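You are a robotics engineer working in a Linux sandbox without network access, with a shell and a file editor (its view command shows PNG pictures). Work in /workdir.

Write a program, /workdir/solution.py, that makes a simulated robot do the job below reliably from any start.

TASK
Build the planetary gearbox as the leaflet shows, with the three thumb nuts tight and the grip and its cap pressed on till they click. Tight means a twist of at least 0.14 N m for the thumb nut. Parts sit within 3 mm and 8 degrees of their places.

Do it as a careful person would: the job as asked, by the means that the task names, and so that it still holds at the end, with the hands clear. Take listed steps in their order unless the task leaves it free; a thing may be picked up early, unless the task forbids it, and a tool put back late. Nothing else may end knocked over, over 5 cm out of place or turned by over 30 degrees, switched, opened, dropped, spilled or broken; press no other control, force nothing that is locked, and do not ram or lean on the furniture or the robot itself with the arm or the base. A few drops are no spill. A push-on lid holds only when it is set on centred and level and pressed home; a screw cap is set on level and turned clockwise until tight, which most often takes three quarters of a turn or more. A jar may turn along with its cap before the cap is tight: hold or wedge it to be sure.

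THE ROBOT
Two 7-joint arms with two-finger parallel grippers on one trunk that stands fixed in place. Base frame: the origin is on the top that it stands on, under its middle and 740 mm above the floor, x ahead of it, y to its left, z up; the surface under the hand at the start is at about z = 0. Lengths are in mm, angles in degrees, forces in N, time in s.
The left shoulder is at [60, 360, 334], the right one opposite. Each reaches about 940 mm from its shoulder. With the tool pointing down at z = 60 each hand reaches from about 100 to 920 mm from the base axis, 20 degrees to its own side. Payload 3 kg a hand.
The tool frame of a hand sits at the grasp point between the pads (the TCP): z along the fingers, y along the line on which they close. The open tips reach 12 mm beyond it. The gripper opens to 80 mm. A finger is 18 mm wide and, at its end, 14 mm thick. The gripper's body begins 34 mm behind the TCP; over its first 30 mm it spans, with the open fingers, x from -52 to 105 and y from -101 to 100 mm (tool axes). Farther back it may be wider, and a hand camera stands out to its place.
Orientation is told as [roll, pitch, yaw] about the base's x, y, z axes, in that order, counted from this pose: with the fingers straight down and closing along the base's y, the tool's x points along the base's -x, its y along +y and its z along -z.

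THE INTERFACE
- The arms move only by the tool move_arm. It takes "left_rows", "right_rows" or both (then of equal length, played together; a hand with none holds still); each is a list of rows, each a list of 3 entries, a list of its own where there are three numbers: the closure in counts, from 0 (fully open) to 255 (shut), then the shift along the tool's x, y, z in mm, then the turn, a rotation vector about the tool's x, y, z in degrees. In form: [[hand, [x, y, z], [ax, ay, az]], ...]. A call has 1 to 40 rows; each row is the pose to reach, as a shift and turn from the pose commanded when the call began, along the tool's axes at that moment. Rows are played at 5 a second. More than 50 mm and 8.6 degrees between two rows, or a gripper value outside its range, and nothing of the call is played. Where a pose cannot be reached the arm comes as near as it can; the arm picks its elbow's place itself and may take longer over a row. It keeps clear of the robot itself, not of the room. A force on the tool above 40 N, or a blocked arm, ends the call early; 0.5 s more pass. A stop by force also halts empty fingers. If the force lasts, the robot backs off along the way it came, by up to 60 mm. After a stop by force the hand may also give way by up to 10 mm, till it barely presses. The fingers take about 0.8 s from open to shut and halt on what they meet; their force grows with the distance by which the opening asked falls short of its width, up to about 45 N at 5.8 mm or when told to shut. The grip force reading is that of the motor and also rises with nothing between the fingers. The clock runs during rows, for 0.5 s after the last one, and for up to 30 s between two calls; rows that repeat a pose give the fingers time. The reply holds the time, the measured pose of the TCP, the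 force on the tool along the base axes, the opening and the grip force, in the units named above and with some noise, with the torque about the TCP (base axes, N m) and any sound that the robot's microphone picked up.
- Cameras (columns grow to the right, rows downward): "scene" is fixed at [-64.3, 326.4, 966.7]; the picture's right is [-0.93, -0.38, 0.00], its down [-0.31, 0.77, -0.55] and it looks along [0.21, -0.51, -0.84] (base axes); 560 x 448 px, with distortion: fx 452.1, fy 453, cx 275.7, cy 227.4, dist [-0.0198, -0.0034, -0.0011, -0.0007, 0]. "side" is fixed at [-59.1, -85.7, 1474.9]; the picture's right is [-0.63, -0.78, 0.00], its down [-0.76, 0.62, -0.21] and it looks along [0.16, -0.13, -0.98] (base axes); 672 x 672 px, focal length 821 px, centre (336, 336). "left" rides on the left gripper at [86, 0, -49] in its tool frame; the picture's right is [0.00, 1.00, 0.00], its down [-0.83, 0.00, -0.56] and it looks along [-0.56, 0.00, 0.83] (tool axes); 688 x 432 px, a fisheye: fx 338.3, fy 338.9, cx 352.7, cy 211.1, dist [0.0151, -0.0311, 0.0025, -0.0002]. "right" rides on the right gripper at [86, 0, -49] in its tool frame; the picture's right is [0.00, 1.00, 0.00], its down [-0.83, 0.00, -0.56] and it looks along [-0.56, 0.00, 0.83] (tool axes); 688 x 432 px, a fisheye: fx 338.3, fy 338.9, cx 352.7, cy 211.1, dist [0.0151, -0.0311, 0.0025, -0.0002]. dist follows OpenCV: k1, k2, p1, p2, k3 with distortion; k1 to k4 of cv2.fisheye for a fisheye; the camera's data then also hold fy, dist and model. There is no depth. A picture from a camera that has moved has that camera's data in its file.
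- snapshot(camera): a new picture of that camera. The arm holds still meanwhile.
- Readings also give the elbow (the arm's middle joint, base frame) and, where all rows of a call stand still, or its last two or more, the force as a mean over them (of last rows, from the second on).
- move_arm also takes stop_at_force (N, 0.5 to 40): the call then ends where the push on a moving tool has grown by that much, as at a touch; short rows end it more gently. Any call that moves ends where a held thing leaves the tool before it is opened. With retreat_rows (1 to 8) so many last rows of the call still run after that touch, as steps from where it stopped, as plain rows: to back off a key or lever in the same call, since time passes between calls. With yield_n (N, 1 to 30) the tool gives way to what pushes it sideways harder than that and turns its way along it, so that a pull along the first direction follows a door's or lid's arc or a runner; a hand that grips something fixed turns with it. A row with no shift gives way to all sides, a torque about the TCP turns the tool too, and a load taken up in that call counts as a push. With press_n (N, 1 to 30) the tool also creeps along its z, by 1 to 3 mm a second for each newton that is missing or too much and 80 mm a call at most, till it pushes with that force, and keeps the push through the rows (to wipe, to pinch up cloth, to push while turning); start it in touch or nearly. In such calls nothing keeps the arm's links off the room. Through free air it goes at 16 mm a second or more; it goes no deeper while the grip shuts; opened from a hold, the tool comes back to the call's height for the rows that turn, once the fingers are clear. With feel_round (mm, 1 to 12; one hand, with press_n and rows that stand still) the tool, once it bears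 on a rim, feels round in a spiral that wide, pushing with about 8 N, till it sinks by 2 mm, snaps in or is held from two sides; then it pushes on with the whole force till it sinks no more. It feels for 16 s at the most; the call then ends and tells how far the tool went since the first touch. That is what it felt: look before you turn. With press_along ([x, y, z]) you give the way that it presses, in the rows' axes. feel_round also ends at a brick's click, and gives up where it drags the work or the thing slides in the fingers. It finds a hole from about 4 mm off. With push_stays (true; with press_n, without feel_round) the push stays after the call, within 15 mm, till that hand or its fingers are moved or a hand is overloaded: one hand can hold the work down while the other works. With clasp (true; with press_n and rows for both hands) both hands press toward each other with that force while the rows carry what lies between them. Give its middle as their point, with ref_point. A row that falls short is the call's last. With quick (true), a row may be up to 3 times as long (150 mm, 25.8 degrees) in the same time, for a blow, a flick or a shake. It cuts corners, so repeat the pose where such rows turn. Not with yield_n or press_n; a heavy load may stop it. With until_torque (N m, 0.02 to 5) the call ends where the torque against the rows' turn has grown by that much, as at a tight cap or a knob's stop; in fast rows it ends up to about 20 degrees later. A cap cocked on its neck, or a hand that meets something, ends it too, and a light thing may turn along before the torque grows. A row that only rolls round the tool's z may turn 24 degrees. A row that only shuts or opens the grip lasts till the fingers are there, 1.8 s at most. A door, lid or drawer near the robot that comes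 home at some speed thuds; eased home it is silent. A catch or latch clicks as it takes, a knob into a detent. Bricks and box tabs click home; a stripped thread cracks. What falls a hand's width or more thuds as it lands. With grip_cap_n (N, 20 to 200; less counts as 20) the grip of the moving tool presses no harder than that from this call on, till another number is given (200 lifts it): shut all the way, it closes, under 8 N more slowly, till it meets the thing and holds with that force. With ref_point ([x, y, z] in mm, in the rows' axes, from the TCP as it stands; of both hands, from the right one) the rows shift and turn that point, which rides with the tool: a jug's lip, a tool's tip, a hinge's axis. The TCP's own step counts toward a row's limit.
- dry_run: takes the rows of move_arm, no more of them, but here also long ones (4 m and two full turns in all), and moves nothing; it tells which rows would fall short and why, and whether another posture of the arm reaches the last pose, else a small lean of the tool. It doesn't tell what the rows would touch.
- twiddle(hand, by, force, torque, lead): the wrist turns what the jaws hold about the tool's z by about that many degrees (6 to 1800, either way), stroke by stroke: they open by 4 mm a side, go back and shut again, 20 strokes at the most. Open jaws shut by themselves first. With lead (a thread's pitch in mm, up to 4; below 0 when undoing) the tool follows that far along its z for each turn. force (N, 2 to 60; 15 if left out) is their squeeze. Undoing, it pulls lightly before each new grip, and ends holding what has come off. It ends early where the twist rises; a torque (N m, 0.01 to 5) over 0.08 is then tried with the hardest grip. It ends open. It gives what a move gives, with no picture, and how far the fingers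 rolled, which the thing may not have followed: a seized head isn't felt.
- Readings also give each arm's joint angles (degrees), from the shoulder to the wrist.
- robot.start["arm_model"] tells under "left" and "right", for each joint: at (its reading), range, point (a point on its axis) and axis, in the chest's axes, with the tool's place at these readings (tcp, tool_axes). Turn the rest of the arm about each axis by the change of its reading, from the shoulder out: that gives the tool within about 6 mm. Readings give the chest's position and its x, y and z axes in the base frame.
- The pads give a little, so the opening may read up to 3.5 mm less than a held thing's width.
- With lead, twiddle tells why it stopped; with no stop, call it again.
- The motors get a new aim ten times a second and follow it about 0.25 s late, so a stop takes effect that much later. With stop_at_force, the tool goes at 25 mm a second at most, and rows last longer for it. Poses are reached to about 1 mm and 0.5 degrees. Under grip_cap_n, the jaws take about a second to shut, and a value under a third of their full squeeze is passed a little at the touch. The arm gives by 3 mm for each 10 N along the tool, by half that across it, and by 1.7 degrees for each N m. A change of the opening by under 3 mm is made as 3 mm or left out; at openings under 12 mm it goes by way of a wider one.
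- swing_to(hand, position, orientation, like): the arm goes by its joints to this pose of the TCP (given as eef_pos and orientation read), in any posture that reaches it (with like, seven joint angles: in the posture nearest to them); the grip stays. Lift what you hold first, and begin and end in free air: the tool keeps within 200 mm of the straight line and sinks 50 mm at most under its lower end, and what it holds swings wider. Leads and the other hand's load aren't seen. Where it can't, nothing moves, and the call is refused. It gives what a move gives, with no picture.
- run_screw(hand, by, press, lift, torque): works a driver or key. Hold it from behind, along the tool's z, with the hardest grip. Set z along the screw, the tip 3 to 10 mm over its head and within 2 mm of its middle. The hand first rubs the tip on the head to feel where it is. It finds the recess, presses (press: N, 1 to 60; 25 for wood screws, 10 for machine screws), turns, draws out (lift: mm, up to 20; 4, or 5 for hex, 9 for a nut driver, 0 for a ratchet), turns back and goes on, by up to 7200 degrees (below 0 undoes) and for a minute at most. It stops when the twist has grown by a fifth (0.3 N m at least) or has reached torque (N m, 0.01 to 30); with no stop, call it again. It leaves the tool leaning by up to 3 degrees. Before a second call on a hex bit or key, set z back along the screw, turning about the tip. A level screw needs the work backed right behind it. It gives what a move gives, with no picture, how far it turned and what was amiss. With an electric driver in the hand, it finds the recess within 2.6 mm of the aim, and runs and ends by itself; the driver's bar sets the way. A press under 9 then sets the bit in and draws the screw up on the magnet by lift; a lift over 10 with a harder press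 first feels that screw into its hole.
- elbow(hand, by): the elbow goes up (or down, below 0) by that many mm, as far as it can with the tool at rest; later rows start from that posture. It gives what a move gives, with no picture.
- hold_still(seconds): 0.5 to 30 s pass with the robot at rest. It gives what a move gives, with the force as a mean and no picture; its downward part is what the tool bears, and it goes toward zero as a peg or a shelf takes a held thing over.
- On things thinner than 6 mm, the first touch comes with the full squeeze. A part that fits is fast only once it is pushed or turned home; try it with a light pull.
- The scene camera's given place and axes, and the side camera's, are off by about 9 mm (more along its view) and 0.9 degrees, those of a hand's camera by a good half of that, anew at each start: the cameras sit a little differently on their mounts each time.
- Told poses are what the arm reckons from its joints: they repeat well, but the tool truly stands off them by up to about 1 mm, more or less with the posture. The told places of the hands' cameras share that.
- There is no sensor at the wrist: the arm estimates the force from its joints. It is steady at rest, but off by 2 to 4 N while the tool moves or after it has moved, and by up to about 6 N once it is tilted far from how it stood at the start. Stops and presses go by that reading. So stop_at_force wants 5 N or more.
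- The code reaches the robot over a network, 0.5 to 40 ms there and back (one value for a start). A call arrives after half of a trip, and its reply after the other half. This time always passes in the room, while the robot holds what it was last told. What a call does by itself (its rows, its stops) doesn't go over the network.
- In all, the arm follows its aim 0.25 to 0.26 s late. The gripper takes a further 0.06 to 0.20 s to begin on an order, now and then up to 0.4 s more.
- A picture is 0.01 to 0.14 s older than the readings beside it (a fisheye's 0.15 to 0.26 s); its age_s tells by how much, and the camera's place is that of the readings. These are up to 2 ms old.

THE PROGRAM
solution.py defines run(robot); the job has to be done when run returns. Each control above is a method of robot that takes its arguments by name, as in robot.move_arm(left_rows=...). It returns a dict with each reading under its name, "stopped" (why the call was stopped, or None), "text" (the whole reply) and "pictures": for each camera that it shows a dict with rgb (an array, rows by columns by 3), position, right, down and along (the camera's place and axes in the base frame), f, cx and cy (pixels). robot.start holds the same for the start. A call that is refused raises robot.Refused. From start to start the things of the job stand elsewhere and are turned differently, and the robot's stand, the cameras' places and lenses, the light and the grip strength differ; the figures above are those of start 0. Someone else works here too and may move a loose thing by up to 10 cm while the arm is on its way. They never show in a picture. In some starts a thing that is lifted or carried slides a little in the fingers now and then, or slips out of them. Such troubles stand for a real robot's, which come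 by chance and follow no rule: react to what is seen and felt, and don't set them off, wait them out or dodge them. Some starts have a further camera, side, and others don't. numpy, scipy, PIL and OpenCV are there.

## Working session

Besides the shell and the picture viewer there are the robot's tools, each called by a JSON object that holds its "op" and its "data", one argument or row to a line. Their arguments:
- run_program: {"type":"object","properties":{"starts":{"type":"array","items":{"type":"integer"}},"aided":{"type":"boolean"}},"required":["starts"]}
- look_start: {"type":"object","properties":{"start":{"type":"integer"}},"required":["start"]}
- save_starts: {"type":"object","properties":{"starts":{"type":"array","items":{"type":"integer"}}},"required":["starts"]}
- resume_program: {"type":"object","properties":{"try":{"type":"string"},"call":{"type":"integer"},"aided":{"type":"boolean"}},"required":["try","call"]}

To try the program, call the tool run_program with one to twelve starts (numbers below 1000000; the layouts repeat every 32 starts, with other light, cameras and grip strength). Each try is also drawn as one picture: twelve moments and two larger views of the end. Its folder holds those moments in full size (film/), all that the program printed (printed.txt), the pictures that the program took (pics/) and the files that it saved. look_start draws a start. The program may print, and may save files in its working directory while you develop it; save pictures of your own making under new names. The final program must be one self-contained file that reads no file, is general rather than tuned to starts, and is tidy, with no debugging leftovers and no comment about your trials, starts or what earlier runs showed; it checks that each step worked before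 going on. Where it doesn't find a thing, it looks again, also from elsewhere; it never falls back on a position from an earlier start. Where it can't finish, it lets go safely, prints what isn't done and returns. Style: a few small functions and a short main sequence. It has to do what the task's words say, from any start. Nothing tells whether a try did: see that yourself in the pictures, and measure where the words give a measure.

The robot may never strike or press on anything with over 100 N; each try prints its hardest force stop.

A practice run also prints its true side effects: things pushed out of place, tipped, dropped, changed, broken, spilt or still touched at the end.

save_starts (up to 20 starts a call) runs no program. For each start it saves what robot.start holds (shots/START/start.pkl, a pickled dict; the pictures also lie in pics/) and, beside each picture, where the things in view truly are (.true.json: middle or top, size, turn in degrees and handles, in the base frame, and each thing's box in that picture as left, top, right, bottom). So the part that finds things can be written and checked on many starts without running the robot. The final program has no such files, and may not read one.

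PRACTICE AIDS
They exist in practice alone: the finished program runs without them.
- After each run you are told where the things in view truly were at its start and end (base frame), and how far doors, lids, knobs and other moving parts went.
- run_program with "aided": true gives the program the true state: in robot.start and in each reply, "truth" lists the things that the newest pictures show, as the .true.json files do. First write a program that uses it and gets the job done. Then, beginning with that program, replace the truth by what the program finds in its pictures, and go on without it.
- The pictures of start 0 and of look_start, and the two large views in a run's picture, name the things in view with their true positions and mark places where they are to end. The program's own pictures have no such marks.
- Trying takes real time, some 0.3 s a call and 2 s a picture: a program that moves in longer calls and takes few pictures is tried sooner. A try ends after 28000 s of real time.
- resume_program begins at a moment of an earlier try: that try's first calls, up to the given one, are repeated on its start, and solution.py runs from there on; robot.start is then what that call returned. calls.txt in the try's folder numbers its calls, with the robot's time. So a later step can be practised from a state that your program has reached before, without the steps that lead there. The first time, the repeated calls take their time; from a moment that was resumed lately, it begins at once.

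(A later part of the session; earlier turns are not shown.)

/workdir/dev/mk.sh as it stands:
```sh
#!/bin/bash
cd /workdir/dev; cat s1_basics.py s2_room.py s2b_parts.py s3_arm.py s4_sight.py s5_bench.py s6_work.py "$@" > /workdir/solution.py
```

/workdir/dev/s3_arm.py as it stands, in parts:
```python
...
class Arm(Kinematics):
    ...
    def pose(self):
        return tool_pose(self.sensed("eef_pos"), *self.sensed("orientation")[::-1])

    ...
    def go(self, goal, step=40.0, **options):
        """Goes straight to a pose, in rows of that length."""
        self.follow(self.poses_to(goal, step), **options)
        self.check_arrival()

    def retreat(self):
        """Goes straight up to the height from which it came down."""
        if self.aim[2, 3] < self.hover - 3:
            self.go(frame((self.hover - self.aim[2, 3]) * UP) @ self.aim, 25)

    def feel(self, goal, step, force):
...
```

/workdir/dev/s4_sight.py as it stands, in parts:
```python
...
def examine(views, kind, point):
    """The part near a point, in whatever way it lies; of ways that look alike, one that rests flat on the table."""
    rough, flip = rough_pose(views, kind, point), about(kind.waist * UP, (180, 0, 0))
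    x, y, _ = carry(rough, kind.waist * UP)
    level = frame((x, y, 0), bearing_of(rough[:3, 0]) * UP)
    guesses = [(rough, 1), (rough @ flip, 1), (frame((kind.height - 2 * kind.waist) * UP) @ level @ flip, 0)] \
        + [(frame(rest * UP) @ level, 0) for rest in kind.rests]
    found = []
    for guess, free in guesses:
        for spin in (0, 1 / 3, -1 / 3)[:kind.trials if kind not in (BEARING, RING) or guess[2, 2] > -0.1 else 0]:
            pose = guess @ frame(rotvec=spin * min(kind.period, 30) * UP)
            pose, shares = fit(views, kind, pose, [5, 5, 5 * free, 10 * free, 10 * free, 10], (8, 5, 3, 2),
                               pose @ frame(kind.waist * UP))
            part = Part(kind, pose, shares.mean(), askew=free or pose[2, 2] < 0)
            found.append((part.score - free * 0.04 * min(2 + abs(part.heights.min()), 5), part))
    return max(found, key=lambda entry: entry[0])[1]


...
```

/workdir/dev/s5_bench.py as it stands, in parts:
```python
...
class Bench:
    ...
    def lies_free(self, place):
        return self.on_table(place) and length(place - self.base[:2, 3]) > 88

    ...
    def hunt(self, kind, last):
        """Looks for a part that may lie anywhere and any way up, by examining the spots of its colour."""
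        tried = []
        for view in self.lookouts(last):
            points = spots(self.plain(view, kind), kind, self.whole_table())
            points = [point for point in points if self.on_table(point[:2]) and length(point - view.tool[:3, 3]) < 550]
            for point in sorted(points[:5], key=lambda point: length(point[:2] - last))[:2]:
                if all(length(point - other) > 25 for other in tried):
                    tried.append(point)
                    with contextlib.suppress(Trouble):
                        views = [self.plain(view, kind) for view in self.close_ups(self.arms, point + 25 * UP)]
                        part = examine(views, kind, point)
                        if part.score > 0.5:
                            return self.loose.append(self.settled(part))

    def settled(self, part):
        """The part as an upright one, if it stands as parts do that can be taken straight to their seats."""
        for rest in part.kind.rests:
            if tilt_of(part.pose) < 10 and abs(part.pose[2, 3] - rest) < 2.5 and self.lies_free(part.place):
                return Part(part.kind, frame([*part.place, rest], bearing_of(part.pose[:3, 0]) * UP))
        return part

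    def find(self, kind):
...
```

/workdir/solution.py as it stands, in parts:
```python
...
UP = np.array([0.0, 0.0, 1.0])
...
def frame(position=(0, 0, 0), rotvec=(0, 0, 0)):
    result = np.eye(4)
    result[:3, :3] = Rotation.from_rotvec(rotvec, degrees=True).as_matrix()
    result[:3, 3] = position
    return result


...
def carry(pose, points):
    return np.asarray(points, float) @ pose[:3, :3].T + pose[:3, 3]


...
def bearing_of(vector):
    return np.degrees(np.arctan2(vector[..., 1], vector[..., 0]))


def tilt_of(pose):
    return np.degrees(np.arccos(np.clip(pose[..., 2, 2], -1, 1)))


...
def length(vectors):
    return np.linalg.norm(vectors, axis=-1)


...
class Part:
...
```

```bash
cd /workdir/dev; cat s6_work.py; cat devlib.py; cat e14.py
```

```text
# ---------------------------------------------------------------- picking up and putting down

LEANS = np.array([-36, -30, -24, -15, 0, 15, 30, 42, 48, 54, 60])
LEAN_COSTS = np.maximum(LEANS / 15, -LEANS / 8)
WIDE_OPEN = 80
DETOUR = 11  # the cost of putting a part down to take it anew


@dataclass(eq=False)
class Grasp:
    cost: float
    arm: Arm
    part: Part
    hold: np.ndarray       # the tool's pose in the part's frame
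    width: float           # what the fingers span
    opening: float
    posture: np.ndarray    # above the part
    suits: bool            # whether the part can go straight into its seat when held like this


def leaning(hold, lean):
    """The hold tipped about the line between the pads, with the fingertips as low as they were."""
    angle = np.radians(abs(lean))
    return frame((6 * np.cos(angle) + 9 * np.sin(angle) - 6) * UP) @ hold @ about(6 * UP, (0, lean, 0))


def landing(kind, held):
    """How best to stand a part that is held like this on the table: the cost, and the tool's pose over the origin."""
    tools = np.array([tool_pose((0, 0, 0), 0, lean) for lean in LEANS])
    parts, balls = tools @ held, placed(np.vstack([HAND, fingers(kind.width)]), tools)
    touch = -(kind.hull @ parts[:, 2, :3].T + parts[:, 2, 3]).min(0)
    drop = np.maximum((balls[..., 3] - balls[..., 2]).max(1) + 1 - touch, 0)
    costs = tilt_of(parts) / 4 + drop + LEAN_COSTS
    best = costs.argmin()
    return costs[best] - LEAN_COSTS[best], frame([*-parts[best, :2, 3], touch[best] + drop[best]]) @ tools[best]


def pinches(part):
    """Holds across a level line through a tipped part, about which the hand can turn it upright."""
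    kind = part.kind
    lines = [(carry(pose, [*hold[:2, 3], kind.waist]), pose[:3, :3] @ hold[:3, 1])
             for pose in turned(part.pose, 120 if kind is BRIDGE else 10) for hold in kind.holds[:1 + (kind is BRIDGE)]]
    least = min(abs(line[2]) for _, line in lines)
    return [np.linalg.inv(part.pose) @ tool_pose([*middle[:2], max(middle[2] + 5, 15.5)], bearing_of(line) - 90)
            for middle, line in lines if abs(line[2]) < least + 0.05]


def grasps(bench, part, arm, choices, width, opening, suits=False):
    """The handiest grasp of these choices (hold, cost), in a list; an empty one if none can be made."""
    bench.mind(but=part)
    goals, costs = [part.pose @ hold for hold, _ in choices], [cost + 0.5 * arm.is_parked for _, cost in choices]
    return [Grasp(cost, arm, part, choices[number][0], width, opening, posture, suits)
            for cost, number, posture in (arm.options(goals, opening, part.kind.lift, costs)[:1] if goals else [])]


def all_round(kind, choices):
    return [(turn @ hold, cost) for hold, cost in choices for turn in turned(np.eye(4), kind.period)]


def detours(bench, part):
    """Grasps after which the part is stood on the table again: leaning ones, for a small part even with only one finger
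    reaching in, and for a tipped part those that bring it nearest to upright."""
    def leans(holds):
        holds = [(leaning(hold, lean), cost) for hold in holds for lean, cost in zip(LEANS, LEAN_COSTS)]
        return [(hold, cost + landing(kind, np.linalg.inv(hold))[0]) for hold, cost in holds]

    kind = part.kind
    ways = [(all_round(kind, leans(kind.holds)), kind.width, kind.width + 12)]
    if part.askew:
        width = kind.width if kind in (RING, BRIDGE) else 2 * kind.radius
        ways = ways[:int(tilt_of(part.pose) < 30)] + [(leans(pinches(part)), width, width + 12)]
    if kind in (NUT, CAP):
        aside = (WIDE_OPEN - kind.width) / 2 - 4
        ways.append(([(hold @ frame((0, y, 0)), cost + 2) for hold, cost in ways[-1][0] for y in (-aside, aside)],
                     kind.width, WIDE_OPEN))
    return [grasp for way in ways for arm in bench.arms for grasp in grasps(bench, part, arm, *way)]


def plan_grasp(bench, parts, seat):
    """The best grasp of one of these parts: one that suits the seat, unless a detour is much handier."""
    kind, found, seating = seat.kind, [], [np.inf]
    for arm in bench.arms:
        bench.mind(building=True)
        goals = turned(arm.base @ seat.release, kind.period)
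        choices = [(hold, 1.5 * cost + (hold - kind.holds[0])[2, 3]) for hold in kind.holds
                   for cost, _, _ in arm.options(goals @ hold, kind.width + 8, seat.lift)[:1]]
        seating += [cost for _, cost in choices]
        found += [grasp for part in parts if not part.askew
                  for grasp in grasps(bench, part, arm, all_round(kind, choices), kind.width, kind.width + 12, True)]
    extra = DETOUR + min(seating)
    if all(grasp.cost > extra + 2 for grasp in found):
        found += [grasp for part in parts for grasp in detours(bench, part)]
    if not found:
        raise Trouble(f"no hand can take the {kind.name}")
    return min(found, key=lambda grasp: grasp.cost + (0 if grasp.suits else extra))


def approach(bench, seat):
    """Brings a hand over a loose part for this seat; returns the grasp, set right by a picture from there, and that."""
    kind = seat.kind
    for _ in range(16):
        grasp = plan_grasp(bench, bench.find(kind), seat)
        arm, planned = grasp.arm, grasp.part
        bench.mind()
        arm.grip(grasp.opening)
        if not arm.try_above(planned.pose @ grasp.hold, grasp.posture):
            continue
        view = arm.look()
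        if planned.askew:
            return grasp, view
        bench.loose.remove(planned)
        for part in bench.notice(view, planned.place):
            if part.kind is kind and length(part.place - planned.place) < 6:
                part.pose = min(turned(part.pose, kind.period), key=lambda pose: length(pose[:3, 0] - planned.pose[:3, 0]))
                grasp.part, goal = part, part.pose @ grasp.hold
                bench.mind(but=part)
                if (arm.hand_gaps(goal[None], grasp.opening) > LEAST_GAPS).all() and arm.can_reach(goal):
                    return grasp, view
                arm.shunned.append(grasp.posture)
        if kind in bench.missing():
            bench.stray = planned
    raise Trouble(f"no hand gets at the {kind.name}")


def pick_up(bench, seat):
    """Takes a part for this seat and lifts it; returns the grasp."""
    grasp, view = approach(bench, seat)
    arm, part, kind, goal = grasp.arm, grasp.part, seat.kind, grasp.part.pose @ grasp.hold
    bench.loose.remove(part)
    bench.stray = part
    turning, pivot = 5 * (kind.trials > 1 or part.askew), frame(part.pose[:3, 3])
    arm.go(frame(max(part.heights.max() + 18 - goal[2, 3], 10) * UP) @ goal)
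    if arm.feel(goal, 4, 10):
        arm.shunned.append(grasp.posture)
        raise Trouble(f"the fingers met something beside the {kind.name}")
    pose, shares = fit([view, arm.look()], kind, part.pose, [5, 5, 1, 0, 0, turning], pivot=pivot)
    if shares[1] < 0.3:
        raise Trouble(f"the {kind.name} is not between the fingers")
    held = np.linalg.inv(arm.pose) @ pose
    if grasp.opening == WIDE_OPEN:
        held[1, 3] = 0
    arm.grip(0)
    if not -4.5 < arm.opening - grasp.width < 2:
        arm.grip(grasp.opening)
        arm.shunned.append(grasp.posture)
        raise Trouble(f"the fingers did not close on the {kind.name}")
    view = arm.look()
    pose, shares = fit([view], kind, view.tool @ held, [1, 1, 0, 0, 0, turning], pivot=pivot)
    arm.held, bench.stray = Part(kind, np.linalg.inv(view.tool) @ pose, shares[0]), None
    arm.retreat()
    return grasp


def see_hold(bench, arm):
    """Takes a picture and notes how far the held part has slid and turned in the fingers; returns the rest of the view."""
    kind, view = arm.held.kind, arm.look()
    plain = bench.plain(view, kind)
    pose, _ = fit([plain], kind, view.tool @ arm.held.pose, [0, 0, 5, 0, 0, 0], (20, 10, 4))
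    pose, shares = fit([plain], kind, pose, [0, 0, 5, 0, 0, 3 * (kind.trials > 1)], (3, 2))
    if shares[0] < 0.5 * arm.held.score:
        raise Trouble(f"the {kind.name} has tipped in the fingers")
    arm.held.pose = np.linalg.inv(view.tool) @ pose
    return view.without([Part(kind, pose)])


def room_at(bench, places, kind):
    """How much room a part would have at these places, counting the wide berth that a hand needs round the robot."""
    balls = np.c_[places, np.full(len(places), kind.radius)]
    robot = np.array([(0, 0, 0, 130)] + [(*arm.shoulder[:2], 0, 210) for arm in bench.arms])
    return np.minimum.reduce([drum_gaps(balls, bench.room.drums * [1, 1, 1, 9]), ball_gaps(balls, robot),
                              bench.room.leaflet_gaps(places) - kind.radius - 40, 630 - abs(places[:, 1] - bench.base[1, 3])])


def put_down(bench, arm):
    """Stands the held part, as upright as may be, on a free patch of the table that is easy to get at."""
    kind, (_, tool) = arm.held.kind, landing(arm.held.kind, arm.held.pose)
    for _ in range(4):
        bench.mind()
        places = table_grid((330, 0), 200, 500)[::12, ::12].reshape(-1, 3)
        places = places[length(places[:, :2] - arm.shoulder[:2]) < 650]
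        costs = length(places - arm.pose[:3, 3]) / 100 - np.minimum(room_at(bench, places, kind), 105 - kind.radius) / 8
        poses, costs = zip(*[(pose, costs[k]) for k in np.argsort(costs)[:15] for pose in turned(frame(places[k]), 30)])
        spot = poses[arm.go_above(np.array(poses) @ tool, arm.opening + 12, kind.lift, costs)]
        bench.notice(arm.look().without([Part(kind, arm.pose @ arm.held.pose)]), spot[:2, 3], 100)
        if room_at(bench, spot[None, :3, 3], kind) > 10:
            break
    if not arm.feel(frame(6 * UP) @ spot @ tool, 3, 10):
        arm.feel(frame(-UP) @ spot @ tool, 1, 6)
    bench.stray = Part(kind, spot)
    arm.let_go(arm.opening + 12)


def free_hands(bench):
    """Lifts the hands out of what they were at, and stands on the table what they still hold."""
    for arm in bench.arms:
        if arm.has_lost:
            bench.stray, arm.held = Part(arm.held.kind, arm.pose @ arm.held.pose), None
        arm.retreat()
        if arm.held:
            put_down(bench, arm)


# ---------------------------------------------------------------- building in

NUDGES = [(0, 0, 0)] + [(*polar(1.5, angle)[:2], (-1) ** k) for k, angle in enumerate((0, 180, 60, 240, 120, 300))]
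ATTEMPTS = 16
THREAD_LEAD, TIGHT = 1.25, 0.22
PUSHES = [(1, 30), (1, 40), (3, 40), (5, 40)]  # the length of the rows, and the force at which they end


def base_shift(bench, arm, view):
    """How far the base lies off the place where this arm reckons it, as seen from here."""
    base, shares = fit([view.without(bench.parts())], BASE, arm.base, [2, 2, 0, 0, 0, 0])
    shift = base[:3, 3] - arm.base[:3, 3]
    return frame(shift * (shares[0] > 0.55 and length(shift) < 2))


def lower(arm, seat, pose):
    """Lowers the held part into its seat; where it is held up, tries again a little to the side.

    A bearing need only get on to its pin: it slides down that by itself.
    """
    kind, hold = seat.kind, np.linalg.inv(arm.held.pose)
    beyond, leeway = (0, max(seat.entry - 4 - pose[2, 3], 2.5)) if kind is BEARING else (2.5, 2.5)
    arm.go(frame((seat.entry + 6 - pose[2, 3]) * UP) @ pose @ hold)
    for x, y, turn in NUDGES:
        goal = pose @ frame((x, y, 0), np.degrees(1.5 * turn / kind.radius) * (kind.trials > 1) * UP) @ hold
        if x or y:
            arm.feel(frame(3 * UP) @ arm.aim, 3, 30)
            arm.feel(frame((arm.aim[2, 3] - goal[2, 3]) * UP) @ goal, 3, 30)
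        if arm.aim[2, 3] < goal[2, 3] + 4 or not arm.feel(frame(3 * UP) @ goal, 3, 12):
            arm.feel(frame(-beyond * UP) @ goal, 1, 8)
        if arm.pose[2, 3] < goal[2, 3] + leeway:
            return
    raise Trouble(f"the {kind.name} does not go into its place")


def insert(bench, arm, seat):
    """Carries the held part over its seat, takes aim, lowers it and lets go."""
    kind = seat.kind
    if kind in (RING, BRIDGE):
        see_hold(bench, arm)
    bench.mind(building=True)
    poses = turned(arm.base @ seat.release, kind.period)
    pose = poses[arm.go_above(poses @ np.linalg.inv(arm.held.pose), kind.width + 8, seat.lift)]
    lower(arm, seat, base_shift(bench, arm, see_hold(bench, arm)) @ pose)
    bench.stray = Part(kind, pose)
    arm.let_go(kind.width + 8)


def look_at_seat(bench, arm, seat):
    """Looks at a seat from up to three sides; returns its pose and how high the part sits in it, or None if it doesn't."""
    kind, pose = seat.kind, arm.base @ seat.pose
    highest = seat.short * (kind is not BEARING)
    costs = np.maximum(-polar(1, SIGHTS[:, 0]) @ seat.pose[:3, 3], 0) / 10 * (kind is NUT)  # no sun gear behind a nut
    for view in bench.close_ups([arm], carry(pose, kind.waist * UP), costs=costs):
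        seen, shares = fit([bench.plain(view, kind)], kind, frame(highest / 2 * UP) @ pose,
                           [0.5, 0.5, 5, 0, 0, 5 * (kind.trials > 1)], (10, 5, 2))
        off = seen[:3, 3] - pose[:3, 3]
        if shares[0] > 0.45 and length(off[:2]) < (1.8 if kind is RING else 3) and -2.5 < off[2] < highest + 3.5:
            return base_shift(bench, arm, view.without([Part(kind, seen)])) @ pose, off[2]
    return None


def tighten(bench, arm, seat, pose, rise):
    """Spins a nut down its post and twists it; tells whether it got tight."""
    arm.grip(NUT.width + 8)
    for height in np.maximum(rise + 15.5 - np.arange(5) * 3.5, 17):
        if arm.feel(tool_pose(pose[:3, 3] + height * UP, bearing_of(-arm.aim[:3, 0])), 5, 12):
            raise Trouble("the fingers met something beside a thumb nut")
        stopped = arm.call("twiddle", hand=arm.side, by=1800, lead=THREAD_LEAD, torque=TIGHT)
        arm.aim, arm.closure = arm.pose, int(255 * (1 - arm.opening / 80))
        if "torque" in (stopped or ""):
            arm.retreat()
            sight = look_at_seat(bench, arm, seat)
            if sight and sight[1] > 3.5:
                raise Trouble("a thumb nut binds before it is down")
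            return True
    return False


def press_home(arm, seat, pose):
    """Presses on the part with the shut fingertips, harder each time; tells whether it clicked."""
    top = tool_pose(pose[:3, 3] + (seat.kind.height + 12) * UP, bearing_of(-arm.aim[:3, 0]))
    arm.grip(0)
    for step, force in PUSHES:
        arm.go(frame(6 * UP) @ top)
        arm.feel(frame(-18 * UP) @ top, step, force)
        if "snap" in arm.sounds:
            return True
    return False


def finish(bench, arm, seat):
    """Tells whether the part is in its seat, after making it fast there if it is one that needs that."""
    sight = look_at_seat(bench, arm, seat)
    done = sight is not None
    if done and seat.kind is NUT:
        done = tighten(bench, arm, seat, *sight)
    elif done and seat.kind in (GRIP, CAP):
        done = press_home(arm, seat, sight[0])
    arm.retreat()
    return done


def build(bench, seat):
    """Brings a part into this seat."""
    for arm in bench.arms:
        arm.shunned, arm.sounds = [], ""
    for _ in range(ATTEMPTS):
        try:
            free_hands(bench)
            if bench.stray and length(bench.stray.place - (bench.base @ seat.pose)[:2, 3]) < 25 and finish(bench, arm, seat):
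                bench.built, bench.stray = bench.built + [seat], None
                return
            grasp = pick_up(bench, seat)
            arm = grasp.arm
            if grasp.suits:
                insert(bench, arm, seat)
        except Trouble as trouble:
            print(f"Trying again, since {trouble}.")
    raise Trouble(f"the {seat.kind.name} could not be brought to its place")


def withdraw(bench):
    """Lets go safely and takes the hands out of the way."""
    for step in (free_hands, free_hands, Bench.park, Bench.park):
        with contextlib.suppress(Trouble):
            step(bench)


def run(robot):
    bench = Bench(robot)
    try:
        bench.survey()
        for seat in SEATS:
            build(bench, seat)
        print("The gearbox is built.")
    except Trouble as trouble:
        print(f"Stopped, since {trouble}. Not done:", ", ".join(seat.kind.name for seat in SEATS[len(bench.built):]))
    withdraw(bench)


import pickle, time, inspect, traceback
np.set_printoptions(suppress=True,precision=2,linewidth=250)
LOG=[];OUT=open('out.txt','w',buffering=1);STATE={'truth':{}}
_print=print
def say(*a): _print(*a,file=OUT)
def print(*a): say('PRINT',*a); _print(f'#{STATE["n"]}',*[str(x)[:110] for x in a])
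def six(T): return np.r_[T[:3,3],Rotation.from_matrix(T[:3,:3]).as_rotvec(degrees=True)]
def save(): pickle.dump(LOG,open('log.pkl','wb'))
def show(side,r,tag=''):
    g=lambda n:r[side+'_'+n]
    ex={k:v for k,v in r.items() if not k.startswith(('left','right','chest')) and k not in('text','pictures','clock','truth','arm_model') and not k.startswith(('stopped ','stops so')) and v}
    say(f'#{STATE.get("n")} {side[0]} {tag} t{r["clock"]}',g('eef_pos'),g('orientation'),'F',g('wrist_force'),'Mz',g('moment')[2],'w',g('grip_width'),str(ex).replace("; the commanded pose now lies on the row's line, as far along as the tool got",'').replace('the force on the tool changed by as much as was asked','FORCE')[:400] if ex else '')
class Spy:
    def __init__(s,robot): s._r=robot; STATE['n']=0; STATE['start']=robot.start
    def __getattr__(s,name):
        f=getattr(s._r,name)
        if name in('start','Refused'): return f
        def call(**k):
            STATE['n']+=1
            try: r=f(**k)
            except s._r.Refused as e: STATE['n']-=1; say(f'#{STATE["n"]} REFUSED',name,str(e)[:150]); raise
            if name=='snapshot': STATE['pic']=r['pictures'][k['camera']];STATE['truth']=r.get('truth')
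            elif name=='dry_run':
                if 'fall short' in r['text']: say(f'#{STATE["n"]} dry',r['text'][:200].replace('\n',' '))
            else:
                opts={a:b for a,b in k.items() if not a.endswith('rows') and a not in('like','position','orientation','hand','seconds')}
                side=k.get('hand') or ('left' if 'left_rows' in k else 'right')
                if name!='hold_still' or r.get('heard') or r.get('stopped'):
                    who=[x.function for x in inspect.stack(0)[1:9] if x.function not in('call','follow','go','feel','hop','swing','try_above','go_above','<module>','_look','look')][:1]
                    show(side,r,name[:5]+' '+' '.join(who+[f'{x}={y}' for x,y in opts.items()]))
                    if name=='twiddle': say('      TEXT',[l for l in r['text'].split('\n') if not l.startswith(('left','right','chest','clock'))])
            return r
        return call
_look=Arm.look
def look(s):
    try: return _look(s)
    finally:
        LOG.append(dict(tag=inspect.stack(0)[1].function,n=STATE['n'],cam=s.side,pic=STATE['pic'],mount=s.mount,base=s.base,truth=STATE.get('truth'),read={k:v for k,v in s.reading.items() if k not in('pictures','text')}));say(f'#{STATE["n"]} picture {len(LOG)-1} {LOG[-1]["tag"]} q',s.posture.round().astype(int))
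Arm.look=look
_fit=fit
def fit(views,kind,pose,slack,*a,**k):
    p,q=_fit(views,kind,pose,slack,*a,**k);who=[f.function for f in inspect.stack(0)[1:3]]
    if who[0]!='locate':
        say('   fit',who[0],kind.name,'at',p[:3,3],'yaw %.1f'%bearing_of(p[:3,0]),'tilt',np.degrees(p[:2,2]),'moved',p[:3,3]-pose[:3,3],'in tool',carry(np.linalg.inv(views[-1].tool),p[:3,3]),'share',q)
        if LOG: LOG[-1].setdefault('fits',[]).append((kind.name,p))
    return p,q
_plan=plan_grasp
def plan_grasp(*a):
    g=_plan(*a);T=g.part.pose@g.hold
    say('PLAN',g.part.kind.name,g.part.pose[:3,3],'%.2f'%g.part.score,g.arm.side,'cost %.1f'%g.cost,'lean %.0f'%np.degrees(np.arcsin(T[2,0])),'open',g.opening,'suits',g.suits);return g
plan_grasp.__name__='plan_grasp'
_examine=examine
def examine(views,kind,point):
    p=_examine(views,kind,point);T=[t for t in STATE.get('truth') or [] if length(np.array(t['centre'][:2])-p.place)<45]
    say('EXAMINE',kind.name,carry(p.pose,kind.height/2*UP),'tilt %.0f'%tilt_of(p.pose),'score %.2f'%p.score,'low %.1f'%p.heights.min(),'TRUE',[(t['name'],t['centre'],t.get('tilt')) for t in T]);return p
def report(bench):
    for a in bench.arms: say(a.side,'mount',six(np.linalg.inv(MOUNT)@a.mount),'base',six(a.base))
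    say('leaflet',six(bench.room.leaflet))
    for p in bench.loose: say(p.kind.name,p.pose[:3,3],'%.2f %.0f'%(p.score,p.distance))
KINDS={k.name:k for k in COUNTS}
def checkpoint(bench,tag):
    P=lambda ps:[(p.kind.name,p.pose,p.score,p.distance) for p in ps]
    d=dict(n=STATE['n'],start={k:v for k,v in STATE['start'].items() if k!='pictures'},base=bench.base,loose=P(bench.loose),built=len(bench.built),pegs=bench.pegs,room=dict(vars(bench.room)),
        arms=[{k:({a:b for a,b in v.items() if a!='pictures'} if k=='reading' else v) for k,v in vars(a).items() if k in('reading','aim','closure','hover','mount','base','random')} for a in bench.arms])
    pickle.dump(d,open(f'ck_{STATE["n"]}.pkl','wb')); say('CHECKPOINT',STATE['n'],tag)
def restore(robot,path):
    d=pickle.load(open(path,'rb'))
    class R:
        start=d['start']
        def __getattr__(s,n): return getattr(robot,n)
    b=_Bench(Spy(R()));STATE['n']=d['n']
    P=lambda ps:[Part(KINDS[n],*r) for n,*r in ps]
    b.base,b.loose,b.built,b.pegs=d['base'],P(d['loose']),SEATS[:d['built']],d['pegs'];vars(b.room).update(d['room'])
    for a,x in zip(b.arms,d['arms']): vars(a).update(x)
    return b
_Bench=Bench;RESUME=None;UNTIL=99
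def run(robot):
    bench=restore(robot,RESUME) if RESUME else Bench(Spy(robot))
    try:
        if not RESUME: bench.survey();report(bench)
        for seat in SEATS[len(bench.built):UNTIL]:
            checkpoint(bench,f'seat {len(bench.built)} {seat.kind.name}');build(bench,seat)
        print('built')
    except Trouble as trouble: print(f'Stopped, since {trouble}. Built {len(bench.built)}')
    except Exception: print('CRASH');say(traceback.format_exc())
    finally: save()
    try: withdraw(bench)
    finally: save()

def drop(bench,kind,pitch,z):
    seat=[s for s in SEATS if s.kind is kind][0]
    arm=pick_up(bench,seat).arm
    bench.mind();places=table_grid((330,0),200,500)[::12,::12].reshape(-1,3);places=places[length(places[:,:2]-arm.shoulder[:2])<650]
    costs=-np.minimum(room_at(bench,places,kind),110)/8+length(places-arm.pose[:3,3])/200
    goals,costs=zip(*[(tool_pose(places[k]+(z+kind.radius*(pitch>0)-10)*UP,yaw,pitch),costs[k]) for k in np.argsort(costs)[:15] for yaw in range(0,360,30)])
    arm.go_above(goals,50,0,costs)
    bench.stray=Part(kind,arm.pose@arm.held.pose);arm.held=None;arm.grip(min(arm.opening+14,80));arm.call('hold_still',seconds=2)
    return seat
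def run(robot):
    bench=Bench(Spy(robot));bench.survey();report(bench)
    y=round(bench.base[1,3]/100);pitch,z={0:(90,85)}.get(y,(0,170) if y<0 else (55,55))
    for kind in (NUT,CAP,GRIP,PLANET,BEARING,SUN,BRIDGE,RING):
        try:
            checkpoint(bench,'drop '+kind.name);seat=drop(bench,kind,pitch,z);checkpoint(bench,'dropped');hist=[]
            for attempt in range(6):
                try:
                    free_hands(bench);known=list(bench.loose);parts=bench.find(kind);new=[p for p in parts if p not in known]
                    hist.append('%.0f'%tilt_of(new[0].pose)+'a'*new[0].askew if new else 'none')
                    if not parts[0].askew: break
                    pick_up(bench,seat)
                except Trouble as t: say('TROUBLE',t);hist.append(str(t)[:40])
            print(kind.name,hist)
            for p in bench.loose: p.askew=p.askew
        except Trouble as t: print(kind.name,'failed',t);free_hands(bench);bench.stray=None
        except Exception: print('CRASH');say(traceback.format_exc());break
        finally: save()
```

```bash
cd /workdir/dev; python3 - <<'E'
import re
def sub(f,a,b):
    s=open(f).read(); assert s.count(a)==1,(f,a,s.count(a)); open(f,'w').write(s.replace(a,b))
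sub('s5_bench.py','''                        if part.score > 0.5:
                            return self.loose.append(self.settled(part))

    def settled(self, part):
        """The part as an upright one, if it stands as parts do that can be taken straight to their seats."""
        for rest in part.kind.rests:
            if tilt_of(part.pose) < 10 and abs(part.pose[2, 3] - rest) < 2.5 and self.lies_free(part.place):
                return Part(part.kind, frame([*part.place, rest], bearing_of(part.pose[:3, 0]) * UP))
        return part
''','''                        if part.score > 0.7 and length(carry(part.pose, kind.waist * UP) - point) < 45 + kind.radius:
                            part.askew |= not self.lies_free(part.place)
                            return self.loose.append(part)
''')
sub('s4_sight.py','askew=free or pose[2, 2] < 0)','askew=bool(free or pose[2, 2] < 0))')
sub('s3_arm.py','''        """Goes straight up to the height from which it came down."""
        if self.aim[2, 3] < self.hover - 3:
            self.go(frame((self.hover - self.aim[2, 3]) * UP) @ self.aim, 25)
''','''        """Goes straight up to the height from which it came down, or as near to that as it reaches."""
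        try:
            if self.aim[2, 3] < self.hover - 3:
                self.go(frame((self.hover - self.aim[2, 3]) * UP) @ self.aim, 25)
        except Trouble:
            if self.reading["stopped"]:
                raise
            self.hover = self.aim[2, 3]
''')
sub('s6_work.py','''        places = places[length(places[:, :2] - arm.shoulder[:2]) < 650]
''','''        places = places[(length(places[:, :2] - arm.shoulder[:2]) < 650) & (places[:, 0] + kind.radius < 500)]
''')
E
./mk.sh devlib.py; python3 -c "import ast;ast.parse(open('/workdir/solution.py').read())"
```

```text
(no output)
```

{"op": "run_program", "data": {
  "starts": [128,133,135,138,144,149,154,159],
  "aided": true
}}

```text
start 128: the program ran to its end; ended at 1310 s after 1118 calls; force stops 0; side effects: none; picture: runs/020_start128/film.png
truly, at the start (base frame, mm): skate bearing middle [340.0, -405.0, 19.0], turned -126.0 degrees; skate bearing middle [319.0, -434.0, 19.0], turned -126.0 degrees; skate bearing middle [298.0, -464.0, 19.0], turned -126.0 degrees; skate bearing middle [277.0, -493.0, 19.0], turned -126.0 degrees; sun gear middle [433.0, -442.0, 23.0], turned -86.0 degrees; planet gear middle [158.0, -186.0, 12.0], turned -99.0 degrees; planet gear middle [128.0, -560.0, 12.0], turned 65.0 degrees; planet gear middle [468.0, -115.0, 12.0], turned -98.0 degrees; ring gear middle [284.0, -42.0, 8.0], turned -90.0 degrees; three-armed bridge middle [464.0, 55.0, 13.0], turned 149.0 degrees; thumb nut middle [211.0, 238.0, 7.0], turned -95.0 degrees; thumb nut middle [104.0, -109.0, 7.0], turned 113.0 degrees; thumb nut middle [141.0, 5.0, 7.0], turned 150.0 degrees; hand grip middle [445.0, -580.0, 18.0], turned -3.0 degrees; centre cap middle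 [484.0, -221.0, 8.0], turned -61.0 degrees; bearing holder middle [308.0, -449.0, 10.0], turned -126.0 degrees
truly, at the end (base frame, mm): skate bearing middle [340.0, -200.0, 18.0], turned -96.0 degrees; skate bearing middle [382.0, -200.0, 18.0], turned 68.0 degrees; skate bearing middle [319.0, -163.0, 18.0], turned -96.0 degrees; skate bearing middle [319.0, -237.0, 18.0], turned -100.0 degrees; sun gear middle [340.0, -199.0, 36.0], turned -60.0 degrees; planet gear middle [319.0, -163.0, 26.0], turned -90.0 degrees; planet gear middle [466.0, -451.0, 12.0], turned 105.0 degrees; planet gear middle [383.0, -200.0, 26.0], turned -90.0 degrees; ring gear middle [284.0, -42.0, 8.0], turned -90.0 degrees; three-armed bridge middle [464.0, 55.0, 13.0], turned 149.0 degrees; thumb nut middle [211.0, 238.0, 7.0], turned -95.0 degrees; thumb nut middle [104.0, -109.0, 7.0], turned 113.0 degrees; thumb nut middle [141.0, 5.0, 7.0], turned 150.0 degrees; hand grip middle [445.0, -580.0, 18.0], turned -3.0 degrees; centre cap middle [484.0, -221.0, 8.0], turned -61.0 degrees
#1107 Stopped, since the planet gear could not be brought to its place. Built 7

start 133: the simulator could not run this start; take another

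start 135: the simulator could not run this start; take another

start 138: the simulator could not run this start; take another

start 144: the program ran to its end; ended at 1303 s after 1097 calls; force stops 1, the hardest at 40 N; side effects: none; picture: runs/020_start144/film.png
truly, at the start (base frame, mm): skate bearing middle [252.0, -343.0, 19.0], turned -89.0 degrees; skate bearing middle [252.0, -379.0, 19.0], turned -89.0 degrees; skate bearing middle [253.0, -415.0, 19.0], turned -89.0 degrees; skate bearing middle [253.0, -451.0, 19.0], turned -89.0 degrees; sun gear middle [387.0, -490.0, 23.0], turned 58.0 degrees; planet gear middle [455.0, -392.0, 12.0], turned 59.0 degrees; planet gear middle [474.0, -487.0, 12.0], turned 156.0 degrees; planet gear middle [193.0, -208.0, 12.0], turned 53.0 degrees; ring gear middle [184.0, -59.0, 8.0], turned 17.0 degrees; three-armed bridge middle [385.0, 10.0, 13.0], turned -124.0 degrees; thumb nut middle [289.0, 168.0, 7.0], turned -35.0 degrees; thumb nut middle [156.0, 146.0, 7.0], turned 149.0 degrees; thumb nut middle [374.0, 187.0, 7.0], turned -143.0 degrees; hand grip middle [54.0, -510.0, 18.0], turned -113.0 degrees; centre cap middle [172.0, -368.0, 8.0], turned 114.0 degrees; gearbox leaflet middle [630.0, -234.0, 133.0], turned -89.0 degrees
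truly, at the end (base frame, mm): 
#229 Trying again, since stopped (left hand): the held thing left the tool; the commanded pose is now the measured 
#328 Trying again, since the planet gear is not between the fingers.
#1082 Stopped, since the planet gear could not be brought to its place. Built 7

start 149: the program ran to its end; ended at 1515 s after 938 calls; force stops 0; side effects: none; picture: runs/020_start149/film.png
truly, at the start (base frame, mm): skate bearing middle [245.0, -26.0, 19.0], turned -61.0 degrees; skate bearing middle [263.0, -57.0, 19.0], turned -61.0 degrees; skate bearing middle [280.0, -89.0, 19.0], turned -61.0 degrees; skate bearing middle [297.0, -121.0, 19.0], turned -61.0 degrees; sun gear middle [173.0, 118.0, 23.0], turned 12.0 degrees; planet gear middle [95.0, 42.0, 12.0], turned -65.0 degrees; planet gear middle [190.0, -221.0, 12.0], turned 127.0 degrees; planet gear middle [458.0, -97.0, 12.0], turned -1.0 degrees; ring gear middle [274.0, 319.0, 8.0], turned 59.0 degrees; three-armed bridge middle [457.0, 270.0, 13.0], turned -80.0 degrees; thumb nut middle [298.0, 514.0, 7.0], turned 17.0 degrees; thumb nut middle [111.0, 461.0, 7.0], turned -2.0 degrees; thumb nut middle [548.0, 321.0, 7.0], turned 175.0 degrees; hand grip middle [399.0, -202.0, 18.0], turned 140.0 degrees; centre cap middle [452.0, 117.0, 8.0], turned 100.0 degrees; printed pot middle [660.0, -320.0, 35.0], turned -90.0 degrees
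truly, at the end (base frame, mm): skate bearing middle [319.0, 63.0, 18.0], turned -48.0 degrees; skate bearing middle [382.0, 100.0, 18.0], turned -11.0 degrees; skate bearing middle [340.0, 100.0, 18.0], turned -60.0 degrees; skate bearing middle [319.0, 136.0, 18.0], turned -48.0 degrees; sun gear middle [340.0, 100.0, 36.0], turned 1.0 degrees; planet gear middle [319.0, 63.0, 26.0], turned 179.0 degrees; planet gear middle [319.0, 136.0, 26.0], turned 180.0 degrees; planet gear middle [382.0, 100.0, 26.0], turned -1.0 degrees; ring gear middle [339.0, 100.0, 20.0], turned 90.0 degrees; three-armed bridge middle [351.0, 100.0, 34.0], turned -90.0 degrees; thumb nut middle [319.0, 136.0, 54.0], turned 96.0 degrees; thumb nut middle [319.0, 64.0, 54.0], turned -81.0 degrees; thumb nut middle [382.0, 100.0, 54.0], turned 162.0 degrees; hand grip middle [340.0, 100.0, 65.0], turned 150.0 degrees; centre cap middle [340.0, 100.0, 83.0], turned 85.0 degrees
#179 Trying again, since the bearing does not go into its place.
#348 Trying again, since stopped in row 3 (right hand): the held thing left the tool; the commanded pose is now the
#517 Trying again, since the ring gear has tipped in the fingers.
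#560 Trying again, since the ring gear is not between the fingers.
#628 Trying again, since the bridge has tipped in the fingers.
#636 Trying again, since the bridge has left the fingers.
#936 built

start 154: the program ran to its end; ended at 1188 s after 687 calls; force stops 0; side effects: none; picture: runs/020_start154/film.png
truly, at the start (base frame, mm): skate bearing middle [311.0, -147.0, 19.0], turned -104.0 degrees; skate bearing middle [302.0, -182.0, 19.0], turned -104.0 degrees; skate bearing middle [293.0, -217.0, 19.0], turned -104.0 degrees; skate bearing middle [285.0, -252.0, 19.0], turned -104.0 degrees; sun gear middle [386.0, -104.0, 23.0], turned 143.0 degrees; planet gear middle [472.0, 96.0, 12.0], turned -151.0 degrees; planet gear middle [191.0, -247.0, 12.0], turned 170.0 degrees; planet gear middle [86.0, -13.0, 12.0], turned -5.0 degrees; ring gear middle [311.0, 228.0, 8.0], turned 89.0 degrees; three-armed bridge middle [465.0, 292.0, 13.0], turned -10.0 degrees; thumb nut middle [386.0, 101.0, 7.0], turned 41.0 degrees; thumb nut middle [331.0, 435.0, 7.0], turned 67.0 degrees; thumb nut middle [105.0, 156.0, 7.0], turned 57.0 degrees; hand grip middle [70.0, -81.0, 18.0], turned -92.0 degrees; centre cap middle [460.0, -189.0, 8.0], turned -22.0 degrees; gearbox leaflet middle [621.0, 16.0, 133.0], turned -90.0 degrees
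truly, at the end (base frame, mm): skate bearing middle [340.0, 0.0, 18.0], turned -89.0 degrees; skate bearing middle [382.0, 0.0, 18.0], turned -82.0 degrees; skate bearing middle [319.0, 37.0, 18.0], turned -93.0 degrees; skate bearing middle [319.0, -36.0, 18.0], turned -104.0 degrees; sun gear middle [340.0, 0.0, 36.0], turned 150.0 degrees; planet gear middle [382.0, -1.0, 26.0], turned -122.0 degrees; planet gear middle [319.0, 36.0, 26.0], turned -147.0 degrees; planet gear middle [319.0, -37.0, 26.0], turned -90.0 degrees; ring gear middle [340.0, -1.0, 20.0], turned 70.0 degrees; three-armed bridge middle [351.0, 0.0, 34.0], turned -90.0 degrees; thumb nut middle [319.0, 36.0, 54.0], turned 60.0 degrees; thumb nut middle [319.0, -36.0, 54.0], turned 146.0 degrees; thumb nut middle [382.0, 0.0, 54.0], turned 11.0 degrees; hand grip middle [340.0, 0.0, 65.0], turned 90.0 degrees; centre cap middle [340.0, 0.0, 83.0], turned -37.0 degrees
#274 Trying again, since the planet gear is not between the fingers.
#682 built

start 159: the program ran to its end; ended at 1356 s after 803 calls; force stops 0; side effects: none; picture: runs/020_start159/film.png
truly, at the start (base frame, mm): skate bearing middle [219.0, -217.0, 19.0], turned -92.0 degrees; skate bearing middle [218.0, -253.0, 19.0], turned -92.0 degrees; skate bearing middle [217.0, -289.0, 19.0], turned -92.0 degrees; skate bearing middle [215.0, -325.0, 19.0], turned -92.0 degrees; sun gear middle [314.0, -159.0, 23.0], turned -161.0 degrees; planet gear middle [117.0, -107.0, 12.0], turned -107.0 degrees; planet gear middle [300.0, -254.0, 12.0], turned 117.0 degrees; planet gear middle [275.0, -436.0, 12.0], turned -38.0 degrees; ring gear middle [252.0, 179.0, 8.0], turned 71.0 degrees;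 three-armed bridge middle [311.0, 439.0, 13.0], turned -7.0 degrees; thumb nut middle [276.0, 313.0, 7.0], turned 51.0 degrees; thumb nut middle [119.0, 239.0, 7.0], turned 123.0 degrees; thumb nut middle [453.0, 235.0, 7.0], turned -100.0 degrees; hand grip middle [433.0, -39.0, 18.0], turned 89.0 degrees; centre cap middle [18.0, -256.0, 8.0], turned 120.0 degrees; printed pot middle [610.0, -470.0, 35.0], turned -90.0 degrees
truly, at the end (base frame, mm): skate bearing middle [290.0, -50.0, 18.0], turned -62.0 degrees; skate bearing middle [332.0, -50.0, 18.0], turned -12.0 degrees; skate bearing middle [269.0, -13.0, 18.0], turned -34.0 degrees; skate bearing middle [269.0, -86.0, 18.0], turned 11.0 degrees; sun gear middle [290.0, -50.0, 36.0], turned -150.0 degrees; planet gear middle [332.0, -50.0, 26.0], turned -29.0 degrees; planet gear middle [269.0, -13.0, 26.0], turned 120.0 degrees; planet gear middle [269.0, -87.0, 26.0], turned -91.0 degrees; ring gear middle [290.0, -49.0, 20.0], turned 160.0 degrees; three-armed bridge middle [301.0, -50.0, 34.0], turned -90.0 degrees; thumb nut middle [269.0, -14.0, 54.0], turned 25.0 degrees; thumb nut middle [269.0, -86.0, 54.0], turned 176.0 degrees; thumb nut middle [332.0, -50.0, 54.0], turned -114.0 degrees; hand grip middle [290.0, -50.0, 65.0], turned 90.0 degrees; centre cap middle [18.0, -256.0, 8.0], turned 120.0 degrees
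#732 Trying again, since stopped (right hand): the arm was blocked (hand on the robot's body); the commanded pose i
#734 Trying again, since stopped (right hand): the arm was blocked (hand on the robot's body); the commanded pose i
#736 Trying again, since stopped (right hand): the arm was blocked (hand on the robot's body); the commanded pose i
#738 Trying again, since stopped (right hand): the arm was blocked (hand on the robot's body); the commanded pose i
#740 Trying again, since stopped (right hand): the arm was blocked (hand on the robot's body); the commanded pose i
#742 Trying again, since stopped (right hand): the arm was blocked (hand on the robot's body); the commanded pose i
#744 Trying again, since stopped (right hand): the arm was blocked (hand on the robot's body); the commanded pose i
#746 Trying again, since stopped (right hand): the arm was blocked (hand on the robot's body); the commanded pose i
#748 Trying again, since stopped (right hand): the arm was blocked (hand on the robot's body); the commanded pose i
#750 Trying again, since stopped (right hand): the arm was blocked (hand on the robot's body); the commanded pose i
#752 Trying again, since stopped (right hand): the arm was blocked (hand on the robot's body); the commanded pose i
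#756 Trying again, since stopped (right hand): the arm was blocked (hand on the robot's body); the commanded pose i
#758 Trying again, since stopped (right hand): the arm was blocked (hand on the robot's body); the commanded pose i
#760 Trying again, since stopped (right hand): the arm was blocked (arm near the robot's body); the commanded pose 
#783 Trying again, since no hand can take the cap.
#783 Trying again, since no hand can take the cap.
#783 Stopped, since the cap could not be brought to its place. Built 14
```

```bash
cd /workdir/runs; ls -d 020*; grep -n "PLAN\|EXAMINE\|PRINT\|CHECKP" 020_start128/out.txt | cut -c1-230 | tail -60
```

```text
020_start128
020_start133
020_start135
020_start138
020_start144
020_start149
020_start154
020_start159
93:CHECKPOINT 124 seat 0 bearing
94:PLAN bearing [ 341.64 -404.84   15.  ] 0.75 right cost 2.0 lean 15 open 34 suits False
127:EXAMINE bearing [322.37 149.39   3.5 ] tilt 0 score 0.97 low 0.0 TRUE [('skate bearing', [321.0, 149.0, 4.0], 0)]
128:PLAN bearing [322.37 149.39   0.  ] 0.97 left cost 9.5 lean 0 open 34 suits True
161:CHECKPOINT 201 seat 1 bearing
162:PLAN bearing [ 318.57 -434.68   15.  ] 0.90 right cost 13.8 lean 0 open 34 suits True
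198:CHECKPOINT 238 seat 2 bearing
199:PLAN bearing [ 298.05 -464.36   15.  ] 0.99 right cost 2.4 lean 30 open 34 suits False
232:EXAMINE bearing [298.72 148.27   3.5 ] tilt 0 score 0.96 low -0.0 TRUE [('skate bearing', [298.0, 149.0, 4.0], 0)]
233:PLAN bearing [298.72 148.27  -0.  ] 0.96 right cost 8.9 lean 0 open 34 suits True
259:CHECKPOINT 307 seat 3 bearing
260:PLAN bearing [ 276.39 -492.99   15.  ] 0.90 right cost 2.5 lean 30 open 34 suits False
293:EXAMINE bearing [298.27 148.38   3.5 ] tilt 0 score 0.95 low 0.0 TRUE [('skate bearing', [298.0, 149.0, 4.0], 0)]
294:PLAN bearing [298.27 148.38   0.  ] 0.95 left cost 9.4 lean 0 open 34 suits True
331:CHECKPOINT 387 seat 4 sun gear
332:PLAN sun gear [ 429.81 -442.36    0.  ] 0.66 right cost 3.6 lean 0 open 30 suits True
362:CHECKPOINT 418 seat 5 planet gear
363:PLAN planet gear [ 466.59 -115.87    0.  ] 0.94 right cost 0.6 lean 0 open 38 suits True
389:CHECKPOINT 445 seat 6 planet gear
390:PLAN planet gear [ 155.87 -186.21    0.  ] 0.93 left cost 2.0 lean 0 open 38 suits True
419:CHECKPOINT 475 seat 7 planet gear
420:PLAN planet gear [ 127.42 -559.99    0.  ] 0.97 right cost 3.8 lean 42 open 38 suits False
463:EXAMINE planet gear [ 465.82 -452.1    12.  ] tilt 0 score 0.99 low 0.0 TRUE [('planet gear', [466.0, -451.0, 12.0], 0)]
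464:PLAN planet gear [ 465.82 -452.1     0.  ] 0.99 right cost 0.5 lean 0 open 38 suits False
506:EXAMINE planet gear [ 466.01 -452.34   12.  ] tilt 0 score 0.97 low 0.0 TRUE [('planet gear', [466.0, -452.0, 12.0], 0)]
507:PLAN planet gear [ 466.01 -452.34    0.  ] 0.97 right cost 0.3 lean 0 open 38 suits False
548:EXAMINE planet gear [ 465.82 -452.45   12.  ] tilt 0 score 0.98 low 0.0 TRUE [('planet gear', [466.0, -452.0, 12.0], 0)]
549:PLAN planet gear [ 465.82 -452.45    0.  ] 0.98 right cost 0.3 lean 0 open 38 suits False
590:EXAMINE planet gear [ 465.73 -452.05   12.  ] tilt 0 score 0.97 low 0.0 TRUE [('planet gear', [466.0, -451.0, 12.0], 0)]
591:PLAN planet gear [ 465.73 -452.05    0.  ] 0.97 right cost 0.3 lean 0 open 38 suits False
632:EXAMINE planet gear [ 466.03 -452.1    12.  ] tilt 0 score 0.96 low 0.0 TRUE [('planet gear', [466.0, -451.0, 12.0], 0)]
633:PLAN planet gear [ 466.03 -452.1     0.  ] 0.96 right cost 0.3 lean 0 open 38 suits False
674:EXAMINE planet gear [ 465.59 -452.35   12.  ] tilt 0 score 0.97 low 0.0 TRUE [('planet gear', [466.0, -452.0, 12.0], 0)]
675:PLAN planet gear [ 465.59 -452.35    0.  ] 0.97 right cost 0.3 lean 0 open 38 suits False
716:EXAMINE planet gear [ 466.05 -452.33   12.  ] tilt 0 score 0.98 low 0.0 TRUE [('planet gear', [466.0, -452.0, 12.0], 0)]
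717:PLAN planet gear [ 466.05 -452.33    0.  ] 0.98 right cost 0.3 lean 0 open 38 suits False
758:EXAMINE planet gear [ 465.82 -452.42   12.  ] tilt 0 score 0.98 low 0.0 TRUE [('planet gear', [466.0, -452.0, 12.0], 0)]
759:PLAN planet gear [ 465.82 -452.42    0.  ] 0.98 right cost 0.3 lean 0 open 38 suits False
800:EXAMINE planet gear [ 466.12 -452.25   12.  ] tilt 0 score 0.98 low 0.0 TRUE [('planet gear', [466.0, -451.0, 12.0], 0)]
801:PLAN planet gear [ 466.12 -452.25    0.  ] 0.98 right cost 0.3 lean 0 open 38 suits False
842:EXAMINE planet gear [ 466.34 -452.23   12.  ] tilt 0 score 0.97 low 0.0 TRUE [('planet gear', [466.0, -451.0, 12.0], 0)]
843:PLAN planet gear [ 466.34 -452.23    0.  ] 0.97 right cost 0.3 lean 0 open 38 suits False
884:EXAMINE planet gear [ 465.75 -452.2    12.  ] tilt 0 score 0.98 low 0.0 TRUE [('planet gear', [466.0, -451.0, 12.0], 0)]
885:PLAN planet gear [ 465.75 -452.2     0.  ] 0.98 right cost 0.3 lean 0 open 38 suits False
926:EXAMINE planet gear [ 466.07 -452.38   12.  ] tilt 0 score 0.97 low 0.0 TRUE [('planet gear', [466.0, -452.0, 12.0], 0)]
927:PLAN planet gear [ 466.07 -452.38    0.  ] 0.97 right cost 0.3 lean 0 open 38 suits False
968:EXAMINE planet gear [ 465.82 -451.96   12.  ] tilt 0 score 0.97 low 0.0 TRUE [('planet gear', [466.0, -451.0, 12.0], 0)]
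969:PLAN planet gear [ 465.82 -451.96    0.  ] 0.97 right cost 0.3 lean 0 open 38 suits False
1010:EXAMINE planet gear [ 465.4  -452.29   12.  ] tilt 0 score 0.99 low 0.0 TRUE [('planet gear', [465.0, -451.0, 12.0], 0)]
1011:PLAN planet gear [ 465.4  -452.29    0.  ] 0.99 right cost 0.3 lean 0 open 38 suits False
1052:EXAMINE planet gear [ 466.2  -451.86   12.  ] tilt 0 score 0.98 low 0.0 TRUE [('planet gear', [466.0, -451.0, 12.0], 0)]
1053:PLAN planet gear [ 466.2  -451.86    0.  ] 0.98 right cost 0.3 lean 0 open 38 suits False
1065:PRINT Stopped, since the planet gear could not be brought to its place. Built 7
```

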